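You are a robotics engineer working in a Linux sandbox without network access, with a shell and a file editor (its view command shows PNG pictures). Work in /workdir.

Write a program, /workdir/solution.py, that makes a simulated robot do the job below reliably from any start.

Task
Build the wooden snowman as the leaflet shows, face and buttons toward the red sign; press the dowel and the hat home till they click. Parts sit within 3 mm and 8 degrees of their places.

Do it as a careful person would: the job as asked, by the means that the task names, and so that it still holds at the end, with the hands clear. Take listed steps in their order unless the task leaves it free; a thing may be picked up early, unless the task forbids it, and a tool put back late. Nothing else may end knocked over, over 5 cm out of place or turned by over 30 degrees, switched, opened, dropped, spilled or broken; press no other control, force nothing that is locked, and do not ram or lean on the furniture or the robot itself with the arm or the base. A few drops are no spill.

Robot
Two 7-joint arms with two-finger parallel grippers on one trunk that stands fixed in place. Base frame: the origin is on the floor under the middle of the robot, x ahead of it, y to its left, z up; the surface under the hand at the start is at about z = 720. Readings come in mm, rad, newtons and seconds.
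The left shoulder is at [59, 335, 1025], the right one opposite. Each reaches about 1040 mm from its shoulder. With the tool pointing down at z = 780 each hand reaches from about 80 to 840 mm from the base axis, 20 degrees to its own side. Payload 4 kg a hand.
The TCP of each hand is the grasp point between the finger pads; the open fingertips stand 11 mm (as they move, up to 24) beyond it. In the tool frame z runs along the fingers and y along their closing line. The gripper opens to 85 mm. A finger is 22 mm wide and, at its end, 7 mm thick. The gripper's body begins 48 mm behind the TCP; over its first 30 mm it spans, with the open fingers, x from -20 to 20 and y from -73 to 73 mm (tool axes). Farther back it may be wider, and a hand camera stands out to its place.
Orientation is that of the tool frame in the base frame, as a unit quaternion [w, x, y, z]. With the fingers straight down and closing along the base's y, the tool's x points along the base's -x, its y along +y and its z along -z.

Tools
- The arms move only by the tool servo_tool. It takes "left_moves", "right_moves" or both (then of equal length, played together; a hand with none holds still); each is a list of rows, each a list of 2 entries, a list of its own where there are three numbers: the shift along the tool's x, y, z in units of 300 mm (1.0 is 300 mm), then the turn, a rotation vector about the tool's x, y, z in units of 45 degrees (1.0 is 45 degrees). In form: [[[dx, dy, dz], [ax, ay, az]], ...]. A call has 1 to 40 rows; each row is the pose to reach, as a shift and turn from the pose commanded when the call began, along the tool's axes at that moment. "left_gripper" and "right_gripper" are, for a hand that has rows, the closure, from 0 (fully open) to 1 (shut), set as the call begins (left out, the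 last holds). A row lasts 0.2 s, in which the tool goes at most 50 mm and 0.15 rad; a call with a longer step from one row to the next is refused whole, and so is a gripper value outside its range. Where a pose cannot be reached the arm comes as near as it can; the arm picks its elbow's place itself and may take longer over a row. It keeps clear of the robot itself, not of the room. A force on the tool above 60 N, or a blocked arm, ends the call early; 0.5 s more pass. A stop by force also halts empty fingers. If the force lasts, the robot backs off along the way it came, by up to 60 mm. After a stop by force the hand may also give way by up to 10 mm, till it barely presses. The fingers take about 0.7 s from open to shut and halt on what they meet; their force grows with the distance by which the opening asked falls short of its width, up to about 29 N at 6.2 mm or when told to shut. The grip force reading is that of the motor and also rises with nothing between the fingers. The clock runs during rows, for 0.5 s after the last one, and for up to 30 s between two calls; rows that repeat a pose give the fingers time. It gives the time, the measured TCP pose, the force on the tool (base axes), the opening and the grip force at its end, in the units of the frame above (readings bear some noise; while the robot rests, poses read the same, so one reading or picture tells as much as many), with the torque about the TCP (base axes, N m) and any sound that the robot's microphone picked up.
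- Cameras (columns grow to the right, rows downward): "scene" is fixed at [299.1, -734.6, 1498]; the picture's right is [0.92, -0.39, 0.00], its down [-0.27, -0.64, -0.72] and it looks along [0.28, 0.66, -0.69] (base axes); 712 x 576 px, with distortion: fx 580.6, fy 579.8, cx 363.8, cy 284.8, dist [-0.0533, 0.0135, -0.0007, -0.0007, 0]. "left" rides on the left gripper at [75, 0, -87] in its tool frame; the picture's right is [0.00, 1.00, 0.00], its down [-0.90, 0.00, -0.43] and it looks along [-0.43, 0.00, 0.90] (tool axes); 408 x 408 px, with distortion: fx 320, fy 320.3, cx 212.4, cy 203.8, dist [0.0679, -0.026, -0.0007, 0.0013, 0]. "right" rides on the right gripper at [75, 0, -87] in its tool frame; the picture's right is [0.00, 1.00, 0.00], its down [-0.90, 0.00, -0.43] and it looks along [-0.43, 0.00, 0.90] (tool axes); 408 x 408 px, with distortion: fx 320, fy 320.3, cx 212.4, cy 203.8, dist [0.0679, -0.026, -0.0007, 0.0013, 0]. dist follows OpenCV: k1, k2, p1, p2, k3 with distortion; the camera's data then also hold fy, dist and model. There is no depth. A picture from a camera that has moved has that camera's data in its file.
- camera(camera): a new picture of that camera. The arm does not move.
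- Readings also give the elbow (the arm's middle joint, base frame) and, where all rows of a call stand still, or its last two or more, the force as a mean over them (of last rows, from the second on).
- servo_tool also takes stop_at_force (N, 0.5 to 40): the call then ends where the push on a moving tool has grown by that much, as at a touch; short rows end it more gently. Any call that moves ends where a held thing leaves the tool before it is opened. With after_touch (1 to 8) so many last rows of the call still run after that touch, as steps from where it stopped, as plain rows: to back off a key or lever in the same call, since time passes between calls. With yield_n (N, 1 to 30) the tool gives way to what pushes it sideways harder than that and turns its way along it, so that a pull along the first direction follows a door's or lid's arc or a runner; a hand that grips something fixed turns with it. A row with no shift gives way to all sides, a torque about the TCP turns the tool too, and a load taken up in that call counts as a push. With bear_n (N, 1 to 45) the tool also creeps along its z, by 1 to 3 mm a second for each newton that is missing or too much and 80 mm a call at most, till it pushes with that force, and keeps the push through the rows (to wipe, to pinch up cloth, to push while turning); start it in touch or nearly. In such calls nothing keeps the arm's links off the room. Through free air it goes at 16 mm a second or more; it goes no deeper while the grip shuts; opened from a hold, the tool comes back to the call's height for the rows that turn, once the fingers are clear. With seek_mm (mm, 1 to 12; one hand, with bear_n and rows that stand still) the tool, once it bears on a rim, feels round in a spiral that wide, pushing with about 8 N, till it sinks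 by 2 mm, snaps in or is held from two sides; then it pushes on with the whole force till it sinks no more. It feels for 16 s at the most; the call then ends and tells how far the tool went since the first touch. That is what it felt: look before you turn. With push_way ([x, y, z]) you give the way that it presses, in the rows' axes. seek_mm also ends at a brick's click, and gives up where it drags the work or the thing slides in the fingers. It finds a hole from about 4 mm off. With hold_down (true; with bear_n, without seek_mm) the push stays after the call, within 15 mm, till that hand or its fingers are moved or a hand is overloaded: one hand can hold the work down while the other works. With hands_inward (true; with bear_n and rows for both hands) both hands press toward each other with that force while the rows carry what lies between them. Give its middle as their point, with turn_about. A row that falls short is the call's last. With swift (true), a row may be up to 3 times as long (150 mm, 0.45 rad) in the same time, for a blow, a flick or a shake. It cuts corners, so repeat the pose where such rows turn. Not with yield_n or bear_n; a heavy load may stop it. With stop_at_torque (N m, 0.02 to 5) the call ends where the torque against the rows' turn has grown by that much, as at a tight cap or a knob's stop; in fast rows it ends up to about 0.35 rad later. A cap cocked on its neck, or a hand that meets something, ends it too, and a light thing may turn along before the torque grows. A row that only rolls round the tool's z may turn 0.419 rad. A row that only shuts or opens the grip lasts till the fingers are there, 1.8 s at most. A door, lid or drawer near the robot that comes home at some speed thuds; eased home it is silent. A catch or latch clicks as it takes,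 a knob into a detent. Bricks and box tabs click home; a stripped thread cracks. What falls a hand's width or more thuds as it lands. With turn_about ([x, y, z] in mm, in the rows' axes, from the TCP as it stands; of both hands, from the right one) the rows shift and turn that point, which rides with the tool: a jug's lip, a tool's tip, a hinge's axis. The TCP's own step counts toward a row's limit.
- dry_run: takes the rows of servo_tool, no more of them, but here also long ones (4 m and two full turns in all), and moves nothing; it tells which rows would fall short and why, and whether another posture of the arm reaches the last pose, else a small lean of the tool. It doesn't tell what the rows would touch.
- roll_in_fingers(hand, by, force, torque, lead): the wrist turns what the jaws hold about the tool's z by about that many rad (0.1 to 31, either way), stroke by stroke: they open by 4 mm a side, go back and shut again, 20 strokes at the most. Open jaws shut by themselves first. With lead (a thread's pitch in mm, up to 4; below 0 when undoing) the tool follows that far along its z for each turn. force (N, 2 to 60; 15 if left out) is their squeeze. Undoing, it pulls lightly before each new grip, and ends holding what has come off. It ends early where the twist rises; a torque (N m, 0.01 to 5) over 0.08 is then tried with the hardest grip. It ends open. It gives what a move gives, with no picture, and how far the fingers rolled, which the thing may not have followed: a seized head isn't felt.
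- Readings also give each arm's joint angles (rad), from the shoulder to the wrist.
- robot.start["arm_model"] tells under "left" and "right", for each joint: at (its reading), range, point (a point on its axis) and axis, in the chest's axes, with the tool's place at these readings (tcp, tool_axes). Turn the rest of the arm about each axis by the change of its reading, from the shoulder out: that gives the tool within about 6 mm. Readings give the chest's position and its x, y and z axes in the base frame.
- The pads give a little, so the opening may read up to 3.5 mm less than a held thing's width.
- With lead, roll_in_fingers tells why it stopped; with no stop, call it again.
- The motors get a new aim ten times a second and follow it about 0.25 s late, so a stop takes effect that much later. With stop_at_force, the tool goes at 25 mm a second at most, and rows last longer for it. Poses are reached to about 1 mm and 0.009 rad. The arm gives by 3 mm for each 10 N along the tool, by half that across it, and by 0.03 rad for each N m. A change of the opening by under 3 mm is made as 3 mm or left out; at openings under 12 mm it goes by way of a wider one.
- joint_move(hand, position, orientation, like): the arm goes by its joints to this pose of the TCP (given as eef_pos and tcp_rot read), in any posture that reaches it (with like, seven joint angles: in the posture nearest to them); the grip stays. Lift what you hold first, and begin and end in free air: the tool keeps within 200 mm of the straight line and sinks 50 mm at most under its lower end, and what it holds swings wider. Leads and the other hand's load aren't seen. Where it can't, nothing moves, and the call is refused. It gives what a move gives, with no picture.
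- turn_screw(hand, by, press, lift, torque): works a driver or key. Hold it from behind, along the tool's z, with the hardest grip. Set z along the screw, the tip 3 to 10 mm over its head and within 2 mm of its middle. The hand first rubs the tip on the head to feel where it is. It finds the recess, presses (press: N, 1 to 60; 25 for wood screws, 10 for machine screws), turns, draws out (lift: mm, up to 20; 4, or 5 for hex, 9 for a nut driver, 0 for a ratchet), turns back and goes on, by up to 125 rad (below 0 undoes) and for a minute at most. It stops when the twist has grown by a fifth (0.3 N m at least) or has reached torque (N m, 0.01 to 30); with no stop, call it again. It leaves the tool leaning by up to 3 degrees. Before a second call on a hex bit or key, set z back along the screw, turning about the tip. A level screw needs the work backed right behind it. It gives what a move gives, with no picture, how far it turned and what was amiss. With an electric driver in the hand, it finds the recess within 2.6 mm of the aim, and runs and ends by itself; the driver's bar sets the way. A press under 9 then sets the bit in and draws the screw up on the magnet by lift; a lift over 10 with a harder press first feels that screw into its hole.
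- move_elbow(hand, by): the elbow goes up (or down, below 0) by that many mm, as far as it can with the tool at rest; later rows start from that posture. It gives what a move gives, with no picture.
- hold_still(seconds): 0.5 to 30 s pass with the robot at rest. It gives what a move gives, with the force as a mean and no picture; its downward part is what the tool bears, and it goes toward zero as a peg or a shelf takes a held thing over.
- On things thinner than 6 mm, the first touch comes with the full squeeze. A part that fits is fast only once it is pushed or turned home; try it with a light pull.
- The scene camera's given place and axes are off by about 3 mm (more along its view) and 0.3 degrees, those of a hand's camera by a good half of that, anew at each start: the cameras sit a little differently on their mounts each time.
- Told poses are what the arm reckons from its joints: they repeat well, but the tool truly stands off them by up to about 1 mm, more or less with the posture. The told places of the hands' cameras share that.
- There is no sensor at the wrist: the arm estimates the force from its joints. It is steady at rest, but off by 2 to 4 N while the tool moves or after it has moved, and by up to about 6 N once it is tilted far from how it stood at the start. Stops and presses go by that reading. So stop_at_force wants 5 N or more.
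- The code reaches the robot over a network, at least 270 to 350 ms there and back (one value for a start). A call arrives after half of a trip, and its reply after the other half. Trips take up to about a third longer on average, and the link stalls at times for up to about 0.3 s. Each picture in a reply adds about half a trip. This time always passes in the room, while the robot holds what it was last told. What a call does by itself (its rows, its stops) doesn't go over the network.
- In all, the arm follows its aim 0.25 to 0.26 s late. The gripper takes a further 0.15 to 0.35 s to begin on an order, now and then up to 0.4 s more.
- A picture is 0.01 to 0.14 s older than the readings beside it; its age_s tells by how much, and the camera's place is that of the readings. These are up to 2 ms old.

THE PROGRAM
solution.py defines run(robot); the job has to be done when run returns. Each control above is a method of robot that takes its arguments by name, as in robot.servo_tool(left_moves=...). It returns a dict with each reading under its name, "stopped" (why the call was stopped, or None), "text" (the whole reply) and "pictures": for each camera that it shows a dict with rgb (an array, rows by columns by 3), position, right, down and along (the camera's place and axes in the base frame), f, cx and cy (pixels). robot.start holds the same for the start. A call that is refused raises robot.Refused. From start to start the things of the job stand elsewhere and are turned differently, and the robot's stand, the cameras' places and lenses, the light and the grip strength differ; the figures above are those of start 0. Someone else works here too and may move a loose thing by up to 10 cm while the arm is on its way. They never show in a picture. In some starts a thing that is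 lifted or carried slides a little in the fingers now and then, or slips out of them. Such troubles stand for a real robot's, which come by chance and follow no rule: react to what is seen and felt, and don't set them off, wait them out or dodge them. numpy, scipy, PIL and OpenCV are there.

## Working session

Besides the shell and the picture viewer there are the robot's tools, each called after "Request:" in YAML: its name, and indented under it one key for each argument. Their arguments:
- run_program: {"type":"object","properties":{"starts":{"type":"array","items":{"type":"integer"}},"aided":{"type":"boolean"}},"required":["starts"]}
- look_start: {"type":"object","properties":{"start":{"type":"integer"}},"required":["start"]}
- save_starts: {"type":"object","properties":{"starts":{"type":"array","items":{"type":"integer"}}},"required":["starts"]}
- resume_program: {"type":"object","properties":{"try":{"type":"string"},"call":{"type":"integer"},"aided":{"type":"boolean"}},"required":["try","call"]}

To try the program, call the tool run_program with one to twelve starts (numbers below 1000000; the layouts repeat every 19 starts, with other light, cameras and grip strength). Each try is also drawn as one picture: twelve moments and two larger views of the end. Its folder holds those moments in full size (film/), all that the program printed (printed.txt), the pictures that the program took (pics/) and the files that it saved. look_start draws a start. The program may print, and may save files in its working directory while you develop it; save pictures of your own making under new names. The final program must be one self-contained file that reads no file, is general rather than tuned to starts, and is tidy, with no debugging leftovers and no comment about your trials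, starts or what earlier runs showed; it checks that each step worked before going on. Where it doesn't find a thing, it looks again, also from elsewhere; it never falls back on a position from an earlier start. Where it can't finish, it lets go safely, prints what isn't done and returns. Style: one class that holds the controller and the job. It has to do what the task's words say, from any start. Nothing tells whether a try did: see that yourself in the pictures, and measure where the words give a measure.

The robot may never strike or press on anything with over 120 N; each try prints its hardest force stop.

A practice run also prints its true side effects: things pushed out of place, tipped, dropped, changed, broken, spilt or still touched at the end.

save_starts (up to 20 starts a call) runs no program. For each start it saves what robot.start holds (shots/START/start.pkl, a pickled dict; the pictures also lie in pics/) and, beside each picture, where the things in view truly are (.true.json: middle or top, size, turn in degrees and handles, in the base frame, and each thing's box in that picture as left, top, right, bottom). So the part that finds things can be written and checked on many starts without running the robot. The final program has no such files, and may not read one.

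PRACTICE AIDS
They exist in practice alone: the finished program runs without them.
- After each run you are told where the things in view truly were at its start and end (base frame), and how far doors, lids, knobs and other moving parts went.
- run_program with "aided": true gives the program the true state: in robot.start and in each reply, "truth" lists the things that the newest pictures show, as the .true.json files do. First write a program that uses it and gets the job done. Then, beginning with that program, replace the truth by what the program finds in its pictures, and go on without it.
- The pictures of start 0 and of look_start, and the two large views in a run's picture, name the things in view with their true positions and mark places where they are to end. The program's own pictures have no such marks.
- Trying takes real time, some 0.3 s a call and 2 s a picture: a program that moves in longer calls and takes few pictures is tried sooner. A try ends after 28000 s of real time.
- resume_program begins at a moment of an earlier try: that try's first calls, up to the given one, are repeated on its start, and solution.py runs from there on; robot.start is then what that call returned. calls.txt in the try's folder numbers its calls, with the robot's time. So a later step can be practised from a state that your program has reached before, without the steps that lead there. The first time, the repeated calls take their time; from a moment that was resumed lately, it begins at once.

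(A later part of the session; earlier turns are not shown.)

```bash
cd /workdir; grep -E "STEP|PLAN|>>|pushed (nose|left|right|twigs)" runs/078_start269/trace.txt | grep -v REFUSED | cut -c1-130; echo; awk '/=== STEP nose/{f=1} f{print}' runs/078_start273/trace.txt | grep -E "STEP|PLAN|>>|pushed (nose|left|right|twigs)|take" | cut -c1-150 | head -40
```

```text
[27 59s] === STEP dowel
[31 65s] PLAN dowel right cost 10 pick az 60 tilt 15 camaz 60 put az -60 tilt 15 camaz -60 [ 645. -115.  810.] yaw -120 grip [-17.
[103 198s] === STEP large ball
[110 220s] PLAN large ball right cost 25 pick az 60 tilt 60 camaz 60 put az -30 tilt 60 camaz -30 [ 645. -115.  769.] yaw -90 grip
[145 291s] === STEP buttoned ball
[149 296s] PLAN buttoned ball right cost 16 pick az 107 tilt 30 camaz 107 put az 60 tilt 30 camaz 60 [ 645. -114.  811.] yaw -180 
[159 319s] >> buttoned ball: the buttoned ball slipped out of the fingers
[183 372s] PLAN buttoned ball right cost 236 pick az 131 tilt 40 camaz -53 put az 105 tilt 75 camaz 105 [ 645. -115.  811.] yaw 12
[222 447s] PLAN buttoned ball left cost 18 pick az -92 tilt 30 camaz -92 put az -30 tilt 30 camaz -30 [ 645. -115.  811.] yaw -180
[240 493s] === STEP scarf
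[250 512s] PLAN scarf left cost 48 pick az 14 tilt 0 camaz -59 put az 5 tilt 0 camaz 5 [540.  20. 730.] yaw -60 grip [ 0.  -0.  19
[290 610s] PLAN scarf right cost 31 pick az 105 tilt 5 camaz 105 put az 5 tilt 5 camaz 5 [ 645. -115.  834.] yaw 180 grip [-5.  -0
[328 677s] === STEP buttoned ball
[333 691s] === STEP scarf
[337 698s] === STEP head
[341 706s] PLAN head right cost -33 pick az 177 tilt 30 camaz -3 put az 5 tilt 60 camaz -6 [540.  20. 745.] yaw -88 grip [ 0.   0.
[375 781s] PLAN head left cost 43 pick az -166 tilt 22 camaz 4 put az -14 tilt 75 camaz -14 [ 645. -114.  854.] yaw -179 grip [-0.
[415 859s] === STEP brim
[419 866s] PLAN brim right cost 14 pick az 120 tilt 0 camaz -44 put az 135 tilt 0 camaz 135 [ 645. -115.  872.] yaw -180 grip [ 0.
[454 921s] === STEP crown
[458 929s] PLAN crown right cost 23 pick az -45 tilt 0 camaz 137 put az -105 tilt 0 camaz -105 [ 645. -116.  888.] yaw 120 grip [ 
[493 991s] === STEP nose
[498 1000s] PLAN nose left cost 33 pick az 0 tilt 0 camaz -180 put az -90 tilt 60 camaz 180 [ 613. -113.  854.] yaw 90 grip [-8.5 
[509 1026s] >> nose: the fingers missed the nose
[516 1037s] PLAN nose right cost 60 pick az 0 tilt 45 camaz -180 put az 120 tilt 45 camaz -60 [ 540. -240.  731.] yaw 0 grip [12.1
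[544 1100s] PLAN nose right cost 23 pick az -61 tilt 0 camaz -61 put az 89 tilt 60 camaz 179 [ 613. -115.  854.] yaw -91 grip [-8.
[577 1160s]   pushed nose short -6.1 clicks 2
[580 1164s]   pushed nose short -12.9 clicks 2
[603 1223s]   pushed nose short 65.5 clicks 2
[614 1253s] === STEP left twig
[618 1260s] PLAN left twig left cost 18 pick az -90 tilt 62 camaz -90 put az -90 tilt 37 camaz -90 [644. -74. 830.] yaw -90 grip [
[652 1331s]   pushed left twig short -6.8 clicks 3
[658 1338s]   pushed left twig short -15.5 clicks 3
[677 1390s] === STEP right twig
[681 1398s] PLAN right twig right cost 20 pick az 90 tilt 57 camaz 90 put az 90 tilt 33 camaz 90 [ 645. -154.  829.] yaw 90 grip [
[717 1461s]   pushed right twig short -7.2 clicks 3
[720 1466s] >> right twig: the right twig slipped out of the fingers
[743 1510s] === STEP buttoned ball
[755 1539s] PLAN right twig right cost 74 pick az -48 tilt 0 camaz 132 put az 60 tilt 0 camaz 60 [540.  20. 729.] yaw 0 grip [-7. 
[782 1596s] PLAN right twig right cost 34 pick az 61 tilt 62 camaz 61 put az 90 tilt 37 camaz 90 [ 645. -156.  830.] yaw 90 grip [
[820 1667s]   pushed right twig short -6.3 clicks 3
[827 1676s]   pushed right twig short -15.5 clicks 3
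[854 1758s]   pushed twigs short -2.3 clicks 3
[864 1790s] === STEP buttoned ball
[871 1814s] === STEP scarf
[875 1826s] PLAN scarf right cost 55 pick az -143 tilt 0 camaz 44 put az -145 tilt 0 camaz 35 [ 645. -116.  834.] yaw -180 grip [-
[896 1876s] === STEP head
[902 1897s] PLAN head left cost 193 pick az -91 tilt 75 camaz -91 put az -105 tilt 75 camaz -105 [ 645. -116.  854.] yaw -150 grip
[921 1949s] PLAN head left cost 184 pick az 30 tilt 75 camaz 30 put az 20 tilt 75 camaz 20 [ 645. -115.  854.] yaw -160 grip [-0. 
[944 2019s] PLAN head left cost 182 pick az 20 tilt 75 camaz -160 put az 10 tilt 75 camaz -170 [ 646. -115.  854.] yaw -170 grip [
[965 2081s] PLAN head left cost 63 pick az 9 tilt 75 camaz 9 put az -0 tilt 75 camaz -0 [ 646. -116.  854.] yaw 180 grip [-0.  -0.
[986 2138s] === STEP crown
[991 2151s] === STEP nose
[1016 2208s] === STEP head
[1027 2237s] PLAN nose right cost 72 pick az 40 tilt 45 camaz 40 put az 60 tilt 45 camaz 60 [540.  20. 731.] yaw 0 grip [-3.6  0. 
[1052 2281s] PLAN nose right cost 25 pick az -120 tilt 0 camaz 60 put az 90 tilt 60 camaz -180 [ 615. -114.  854.] yaw -90 grip [-
[1085 2352s]   pushed nose short -6.1 clicks 4
[1090 2358s]   pushed nose short -12.8 clicks 4
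[1113 2417s]   pushed nose short 65.5 clicks 4
[1124 2447s] === STEP left twig
[1128 2461s] === STEP right twig
[1133 2473s] === STEP buttoned ball
[1139 2494s] === STEP scarf
[1145 2518s] === STEP head
[1151 2539s] === STEP crown
[1156 2550s] === STEP nose
[1161 2566s] === STEP left twig
[1168 2588s] === STEP right twig
[1173 2603s] >> The snowman is built.

[416 813s] === STEP nose
[421 821s] PLAN nose right cost 61 pick az -0 tilt 45 camaz 180 put az 120 tilt 45 camaz -60 [ 500. -180.  731.] yaw 0 grip [12.1  0.  17.3]
[427 840s] take nose r 1 [533.9 254.5 742. ] az -0.2 tilt 90.0 share 1.00 lead 0.0 err [-1.1 -0.5  0. ] yaw -0.2 truetilt 0
[433 852s] >> nose: the nose slipped out of the fingers
[454 893s] PLAN nose left cost 61 pick az -138 tilt 25 camaz 42 put az -60 tilt 45 camaz 120 [ 500. -180.  731.] yaw 0 grip [ 3.6  0.  25.8]
[458 903s] take nose l 1 [387.5 199.2 728.4] az -137.3 tilt 109.9 share 0.66 lead 0.0 err [-0.5 -1.8  2.4] yaw -11.3 truetilt 78
[464 914s] >> nose: the fingers missed the nose
[472 930s] PLAN nose left cost 39 pick az 58 tilt 0 camaz -122 put az -89 tilt 60 camaz -179 [563. -15. 854.] yaw 91 grip [-8.5  0.  19.5]
[476 941s] take nose l 1 [390.1 196.6 725.5] az -121.4 tilt 90.0 share 0.96 lead 0.0 err [1.1 0.6 0.5] yaw -0.4 truetilt 150
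[505 996s]   pushed nose short -6.5 clicks 2
[508 1001s]   pushed nose short -13.7 clicks 2
[525 1043s]   pushed nose short 65.6 clicks 2
[533 1064s] === STEP left twig
[538 1073s] PLAN left twig left cost 19 pick az -90 tilt 62 camaz -90 put az -90 tilt 37 camaz -90 [595.  24. 830.] yaw -90 grip [-8.   0.  22.8]
[544 1098s] take left twig l 1 [515.7 347.6 742. ] az 89.9 tilt 90.0 share 0.90 lead 0.0 err [ 0.7  0.6 -0. ] yaw -0.1 truetilt 0
[550 1109s] >> left twig: the left twig slipped out of the fingers
[573 1162s] PLAN left twig left cost 37 pick az -92 tilt 57 camaz -92 put az -90 tilt 32 camaz -90 [595.  24. 830.] yaw -90 grip [-7.6  0.  24.3]
[577 1175s] take left twig l 1 [558.8 207.1 729.3] az -91.1 tilt 90.0 share 0.79 lead 0.0 err [ 0.8  1.1 -0.7] yaw -0.1 truetilt 9
[608 1234s]   pushed left twig short -6.2 clicks 3
[614 1241s]   pushed left twig short -14.4 clicks 3
[630 1275s] === STEP right twig
[634 1282s] PLAN right twig right cost 14 pick az 89 tilt 62 camaz 89 put az 88 tilt 38 camaz 88 [594. -58. 829.] yaw 88 grip [-8.   0.  22.8]
[638 1294s] take right twig r 1 [ 524.6 -347.6  742. ] az 89.7 tilt 90.0 share 0.90 lead 0.0 err [-0.4 -0.6 -0. ] yaw -0.3 truetilt 0
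[666 1345s]   pushed right twig short -6.3 clicks 3
[670 1350s]   pushed right twig short -15.9 clicks 3
[698 1392s]   pushed right twig short -6.7 clicks 3
[704 1399s]   pushed right twig short -15.9 clicks 3
[735 1446s]   pushed right twig short -7.5 clicks 3
[742 1455s]   pushed right twig short -15.7 clicks 3
[772 1503s]   pushed right twig short -6.4 clicks 3
[776 1508s]   pushed right twig short -15.9 clicks 3
[806 1555s]   pushed right twig short -7.5 clicks 3
[813 1564s]   pushed right twig short -15.4 clicks 3
[837 1636s]   pushed twigs short -1.8 clicks 3
[846 1658s] === STEP buttoned ball
[851 1675s] PLAN buttoned ball right cost 63 pick az 99 tilt 90 camaz -129 put az 105 tilt 90 camaz 156 [595. -14. 811.] yaw 180 grip [-0.  0. 10.]
[855 1688s] take buttoned ball r 1 [595.3 -14.  811. ] az 174.5 tilt 0.0 share 0.99 lead 0.0 err [ 0.3 -1.  -0. ] yaw -0.5 truetilt 0
[871 1726s] === STEP scarf
[878 1750s] === STEP head
[884 1767s] === STEP crown
```

```bash
cd /workdir; awk -F'[[ ]' '$2>=645 && $2<=712' runs/078_start273/trace.txt | cut -c1-175; echo; awk -F'[[ ]' '$2>=700 && $2<=760 || $2>=854 && $2<=1027' runs/078_start269/trace.txt | cut -c1-175
```

```text
[645 1306s] see_load right twig r 1 [604.9 -76.6 838.1] az 88.3 tilt 65.6 share 0.90 lead 0.0 err [-1.1 -0.6  0.1] yaw -0.6 truetilt 24
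[645 1306s] see_host stand r 1 [595.1 -15.2 736. ] az 179.2 tilt 0.0 share 0.96 lead 0.0 err [-0.9 -0.2  0. ] yaw -0.8 truetilt 0
[645 1306s] see_host buttoned ball r 1 [595.2 -15.7 811. ] az 178.2 tilt 0.1 share 0.98 lead 0.0 err [-0.8  0.3  0. ] yaw 0.2 truetilt 0
[650 1320s] watch buttoned ball l 1 [595.2 -17.3 812.9] az 178.2 tilt 0.0 share 0.89 lead 0.0 err [-0.8 -1.3  1.9] yaw 0.2 truetilt 0
[650 1320s] see_load right twig l 1 [592.7 -77.4 838.7] az 88.5 tilt 65.8 share 0.90 lead 0.0 err [-1.3 -1.4 -0.3] yaw 0.4 truetilt 25
[660 1337s]   pushed crown short 2.4 clicks 3
[666 1345s]   pushed right twig short -6.3 clicks 3
[670 1350s]   pushed right twig short -15.9 clicks 3
[676 1360s] watch buttoned ball l 1 [595.2 -16.3 813.5] az 178.2 tilt 0.1 share 0.87 lead 0.0 err [-0.8 -1.3  2.5] yaw -0.8 truetilt 0
[676 1360s] see_load right twig l 1 [594.3 -52.5 827.6] az 88.5 tilt 65.0 share 0.00 lead 0.0 err [-0.7 -1.5 -0.4] yaw 0.2 truetilt 26
[679 1364s] see_load right twig r 1 [580.8 -75.9 838. ] az 87.9 tilt 65.0 share 1.00 lead 0.0 err [-1.2 -0.9  0. ] yaw -0.0 truetilt 26
[679 1364s] see_host stand r 1 [595.1 -15.5 736. ] az 179.2 tilt 0.0 share 0.97 lead 0.0 err [-0.9 -0.5  0. ] yaw -0.8 truetilt 0
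[679 1364s] see_host buttoned ball r 1 [595.5 -15.8 811. ] az 177.6 tilt 0.4 share 0.98 lead 0.0 err [-0.5  0.2  0. ] yaw -0.4 truetilt 0
[682 1367s] watch buttoned ball l 1 [595.5 -16.3 813.4] az 177.6 tilt 0.4 share 0.84 lead 0.0 err [-0.5 -0.3  2.4] yaw -0.4 truetilt 0
[682 1367s] see_load right twig l 1 [592.6 -76.2 839.7] az 87.6 tilt 64.3 share 0.90 lead 0.0 err [-0.4 -1.2 -0.3] yaw -0.7 truetilt 26
[692 1384s]   pushed crown short 2.2 clicks 3
[698 1392s]   pushed right twig short -6.7 clicks 3
[704 1399s]   pushed right twig short -15.9 clicks 3
[710 1410s] watch buttoned ball l 1 [595.5 -15.1 812.7] az 177.6 tilt 0.2 share 0.82 lead 0.0 err [-0.5 -1.1  1.7] yaw -1.4 truetilt 0
[710 1410s] see_load right twig l 1 [593.7 -52.  827.6] az 87.4 tilt 64.9 share 0.00 lead 0.0 err [-1.3 -1.  -0.4] yaw -0.5 truetilt 26

[710 1452s]   pushed crown short 1.6 clicks 3
[717 1461s]   pushed right twig short -7.2 clicks 3
[718 1461s]    CALL servo_tool stopped in row 2 (right hand): the held thing left the tool; the commanded pose is now the measured one []
[720 1466s] >> right twig: the right twig slipped out of the fingers
[729 1483s] inspect right twig r 1 [ 645.3 -156.4  829.7] az 93.0 tilt 62.1 share 0.23 lead inf err [  0.3 -77.4   1.7] yaw -175.8 truetilt 25
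[741 1506s] inspect right twig r 1 [ 621.3 -262.4  741.4] az -66.7 tilt 91.8 share 0.71 lead inf err [ 1.3 -3.4 12.4] yaw 0.7 truetilt 0
[743 1510s] inspect right twig r 2 [ 619.9 -258.4  728.8] az -169.8 tilt 89.8 share 0.85 lead inf err [-0.1  0.6 -0.2] yaw 0.4 truetilt 0
[743 1510s] === STEP buttoned ball
[745 1518s] inspect buttoned ball r 1 [ 645.5 -115.8  810.8] az 179.9 tilt 0.2 share 0.89 lead 2.3 err [ 0.5  0.2 -0.2] yaw -0.1 truetilt 0
[749 1529s] inspect buttoned ball r 2 [ 645.2 -115.8  810.9] az 179.8 tilt 0.1 share 0.92 lead 3.3 err [ 0.2  0.2 -0.1] yaw -0.2 truetilt 0
[749 1529s] === DONE buttoned ball
[753 1535s] inspect right twig r 1 [ 619.5 -258.5  729.3] az 41.9 tilt 90.0 share 0.75 lead inf err [-0.5  0.5  0.3] yaw 0.2 truetilt 0
[755 1539s] inspect right twig r 2 [ 619.8 -257.9  728.6] az 121.5 tilt 89.2 share 0.70 lead inf err [-0.2  1.1 -0.4] yaw 0.1 truetilt 0
[755 1539s] PLAN right twig right cost 74 pick az -48 tilt 0 camaz 132 put az 60 tilt 0 camaz 60 [540.  20. 729.] yaw 0 grip [-7.   0.  21.6]
[759 1552s] take right twig r 1 [ 619.9 -258.3  729.2] az 132.6 tilt 90.0 share 0.90 lead 0.0 err [-0.1  0.7  0.2] yaw 0.6 truetilt 0
[854 1758s]   pushed twigs short -2.3 clicks 3
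[860 1776s] inspect right twig r 1 [ 647.4 -151.3  827.6] az 91.6 tilt 65.8 share 0.90 lead inf err [ 1.4  0.7 -0.4] yaw 1.5 truetilt 25
[864 1790s] inspect right twig r 2 [ 645.6 -151.1  828. ] az 91.2 tilt 67.3 share 0.78 lead inf err [-0.4  0.9 -0. ] yaw -1.8 truetilt 25
[864 1790s] === DONE right twig
[864 1790s] === STEP buttoned ball
[868 1805s] inspect buttoned ball r 1 [ 647.1 -114.2  811.3] az -179.5 tilt 0.1 share 0.90 lead 2.4 err [1.1 0.8 0.3] yaw 0.5 truetilt 0
[871 1814s] inspect buttoned ball r 2 [ 645.6 -114.2  811.9] az -179.3 tilt 0.2 share 0.81 lead 3.0 err [-0.4  0.8  0.9] yaw 0.7 truetilt 0
[871 1814s] === DONE buttoned ball
[871 1814s] === STEP scarf
[873 1818s] inspect scarf r 1 [ 646.1 -116.6  832.6] az -171.2 tilt 1.6 share 0.97 lead inf err [-2.9 -4.6 -1.4] yaw -0.2 truetilt 0
[875 1826s] inspect scarf r 2 [ 645.  -114.9  834.3] az -171.0 tilt 0.6 share 0.99 lead inf err [-4.  -2.9  0.3] yaw -0.0 truetilt 0
[875 1826s] PLAN scarf right cost 55 pick az -143 tilt 0 camaz 44 put az -145 tilt 0 camaz 35 [ 645. -116.  834.] yaw -180 grip [-33.5  -0.   22. ]
[881 1842s] take scarf r 1 [ 644.8 -114.6  834. ] az -170.7 tilt 0.0 share 1.00 lead 0.0 err [-4.2 -2.6 -0. ] yaw 0.3 truetilt 0
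[885 1847s]    CALL servo_tool stopped in row 2 (right hand): the held thing left the tool; the commanded pose is now the measured one []
[894 1867s] inspect scarf r 1 [ 646.  -116.4  832.8] az 179.5 tilt 1.6 share 1.00 lead inf err [-4.  -3.4 -1.2] yaw -0.5 truetilt 0
[896 1876s] inspect scarf r 2 [ 645.  -115.   834.1] az -179.9 tilt 0.9 share 1.00 lead inf err [-5.  -2.   0.1] yaw 0.1 truetilt 0
[896 1876s] === DONE scarf
[896 1876s] === STEP head
[898 1883s] inspect head r 1 [ 646.3 -114.2  853.3] az -135.9 tilt 0.6 share 0.75 lead 2.4 err [ 0.3  1.8 -0.7] yaw -0.9 truetilt 0
[902 1897s] inspect head r 2 [ 645.8 -115.   853.7] az -135.8 tilt 0.6 share 0.75 lead 3.2 err [-0.2  1.  -0.3] yaw -0.8 truetilt 0
[902 1897s] PLAN head left cost 193 pick az -91 tilt 75 camaz -91 put az -105 tilt 75 camaz -105 [ 645. -116.  854.] yaw -150 grip [-0.  -0.  11.1]
[906 1910s] take head l 1 [ 645.3 -115.8  854. ] az -135.8 tilt 0.0 share 0.98 lead 0.0 err [-0.7  0.2  0. ] yaw -0.8 truetilt 0
[918 1938s] inspect head r 1 [ 646.2 -115.5  854.1] az -148.4 tilt 0.7 share 0.82 lead 2.0 err [0.2 0.5 0.1] yaw 0.6 truetilt 0
[921 1949s] inspect head r 2 [ 645.6 -115.7  853.7] az -149.7 tilt 1.6 share 0.81 lead 3.2 err [-0.4  0.3 -0.3] yaw -0.7 truetilt 0
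[921 1949s] PLAN head left cost 184 pick az 30 tilt 75 camaz 30 put az 20 tilt 75 camaz 20 [ 645. -115.  854.] yaw -160 grip [-0.  -0.  11.1]
[926 1970s] take head l 1 [ 644.6 -116.2  854. ] az -149.1 tilt 0.0 share 0.95 lead 0.0 err [-1.4 -0.2 -0. ] yaw -0.1 truetilt 0
[940 2006s] inspect head r 1 [ 646.9 -115.2  853.8] az -157.9 tilt 1.1 share 0.83 lead 1.4 err [ 0.9  0.8 -0.2] yaw 2.1 truetilt 0
[944 2019s] inspect head r 2 [ 645.5 -114.6  854. ] az -159.7 tilt 0.6 share 0.85 lead 2.8 err [-0.5  1.4 -0. ] yaw 0.3 truetilt 0
[944 2019s] PLAN head left cost 182 pick az 20 tilt 75 camaz -160 put az 10 tilt 75 camaz -170 [ 646. -115.  854.] yaw -170 grip [ 0.   0.  11.1]
[948 2035s] take head l 1 [ 646.  -116.   854.1] az -159.5 tilt 0.0 share 0.84 lead 0.0 err [-0.   0.   0.1] yaw 0.5 truetilt 0
[961 2067s] inspect head r 1 [ 647.3 -115.5  853.5] az -169.5 tilt 1.0 share 0.83 lead 1.8 err [ 1.3 -0.5 -0.5] yaw 0.5 truetilt 0
[965 2081s] inspect head r 2 [ 645.9 -114.8  853.5] az -170.7 tilt 1.5 share 0.79 lead 3.1 err [-0.1  0.2 -0.5] yaw -0.7 truetilt 0
[965 2081s] PLAN head left cost 63 pick az 9 tilt 75 camaz 9 put az -0 tilt 75 camaz -0 [ 646. -116.  854.] yaw 180 grip [-0.  -0.  11.1]
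[968 2091s] take head l 1 [ 645.6 -115.2  854. ] az -170.1 tilt 0.0 share 0.94 lead 0.0 err [-0.4 -0.2 -0. ] yaw -0.1 truetilt 0
[983 2128s] inspect head r 1 [ 646.8 -115.   854.2] az -179.8 tilt 0.4 share 0.76 lead 2.0 err [-0.2  0.   0.2] yaw -0.8 truetilt 0
[986 2138s] inspect head r 2 [ 646.4 -114.8  854. ] az 179.8 tilt 1.4 share 0.76 lead 2.8 err [-0.6  0.2 -0. ] yaw -1.2 truetilt 0
[986 2138s] === DONE head
[986 2138s] === STEP crown
[988 2142s] inspect crown r 1 [ 646.1 -115.   888.4] az 117.3 tilt 0.8 share 0.89 lead inf err [ 0.1 -0.   0.4] yaw -149.7 truetilt 0
[991 2151s] inspect crown r 2 [ 646.4 -114.5  888.4] az 116.5 tilt 1.3 share 0.84 lead inf err [0.4 0.5 0.4] yaw -150.5 truetilt 0
[991 2151s] === DONE crown
[991 2151s] === STEP nose
[993 2154s] inspect nose r 1 [ 618.6 -110.5  852.6] az 177.3 tilt 92.8 share 0.42 lead inf err [ 11.6 105.5 120.6] yaw 135.9 truetilt 7
[995 2160s] inspect nose r 2 [ 618.7 -107.9  856.2] az -172.3 tilt 104.5 share 0.28 lead inf err [ 11.7 108.1 124.2] yaw 147.4 truetilt 7
[1001 2176s] inspect nose r 1 [ 624.2 -116.6  855. ] az -174.3 tilt 92.0 share 0.53 lead inf err [ 17.2  99.4 123. ] yaw 128.2 truetilt 7
[1003 2181s] inspect nose r 2 [ 618.4 -113.2  856.8] az -175.7 tilt 108.1 share 0.35 lead inf err [ 11.4 102.8 124.8] yaw 147.5 truetilt 7
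[1014 2205s] inspect nose r 1 [ 609.  -220.7  741.6] az -161.5 tilt 63.8 share 0.98 lead inf err [ 2.  -4.7  9.6] yaw -15.0 truetilt 7
[1016 2208s] inspect nose r 2 [ 607.3 -216.2  732.7] az -149.9 tilt 87.3 share 1.00 lead inf err [ 0.3 -0.2  0.7] yaw -1.7 truetilt 7
[1016 2208s] === STEP head
[1019 2217s] inspect head r 1 [ 647.8 -114.2  853.7] az -179.4 tilt 0.8 share 0.79 lead 4.0 err [ 0.8  0.8 -0.3] yaw -0.4 truetilt 0
[1021 2221s] inspect head r 2 [ 646.2 -114.3  854. ] az -179.6 tilt 1.2 share 0.87 lead 6.9 err [-0.8  0.7  0. ] yaw -0.6 truetilt 0
[1021 2221s] === DONE head
[1025 2230s] inspect nose r 1 [ 607.4 -216.1  731.4] az 67.2 tilt 91.3 share 0.95 lead inf err [ 0.4 -0.1 -0.6] yaw -0.9 truetilt 7
[1027 2237s] inspect nose r 2 [ 607.  -216.3  731.5] az -4.9 tilt 90.2 share 0.94 lead inf err [-0.  -0.3 -0.5] yaw -0.5 truetilt 7
[1027 2237s] PLAN nose right cost 72 pick az 40 tilt 45 camaz 40 put az 60 tilt 45 camaz 60 [540.  20. 731.] yaw 0 grip [-3.6  0.  25.8]
```

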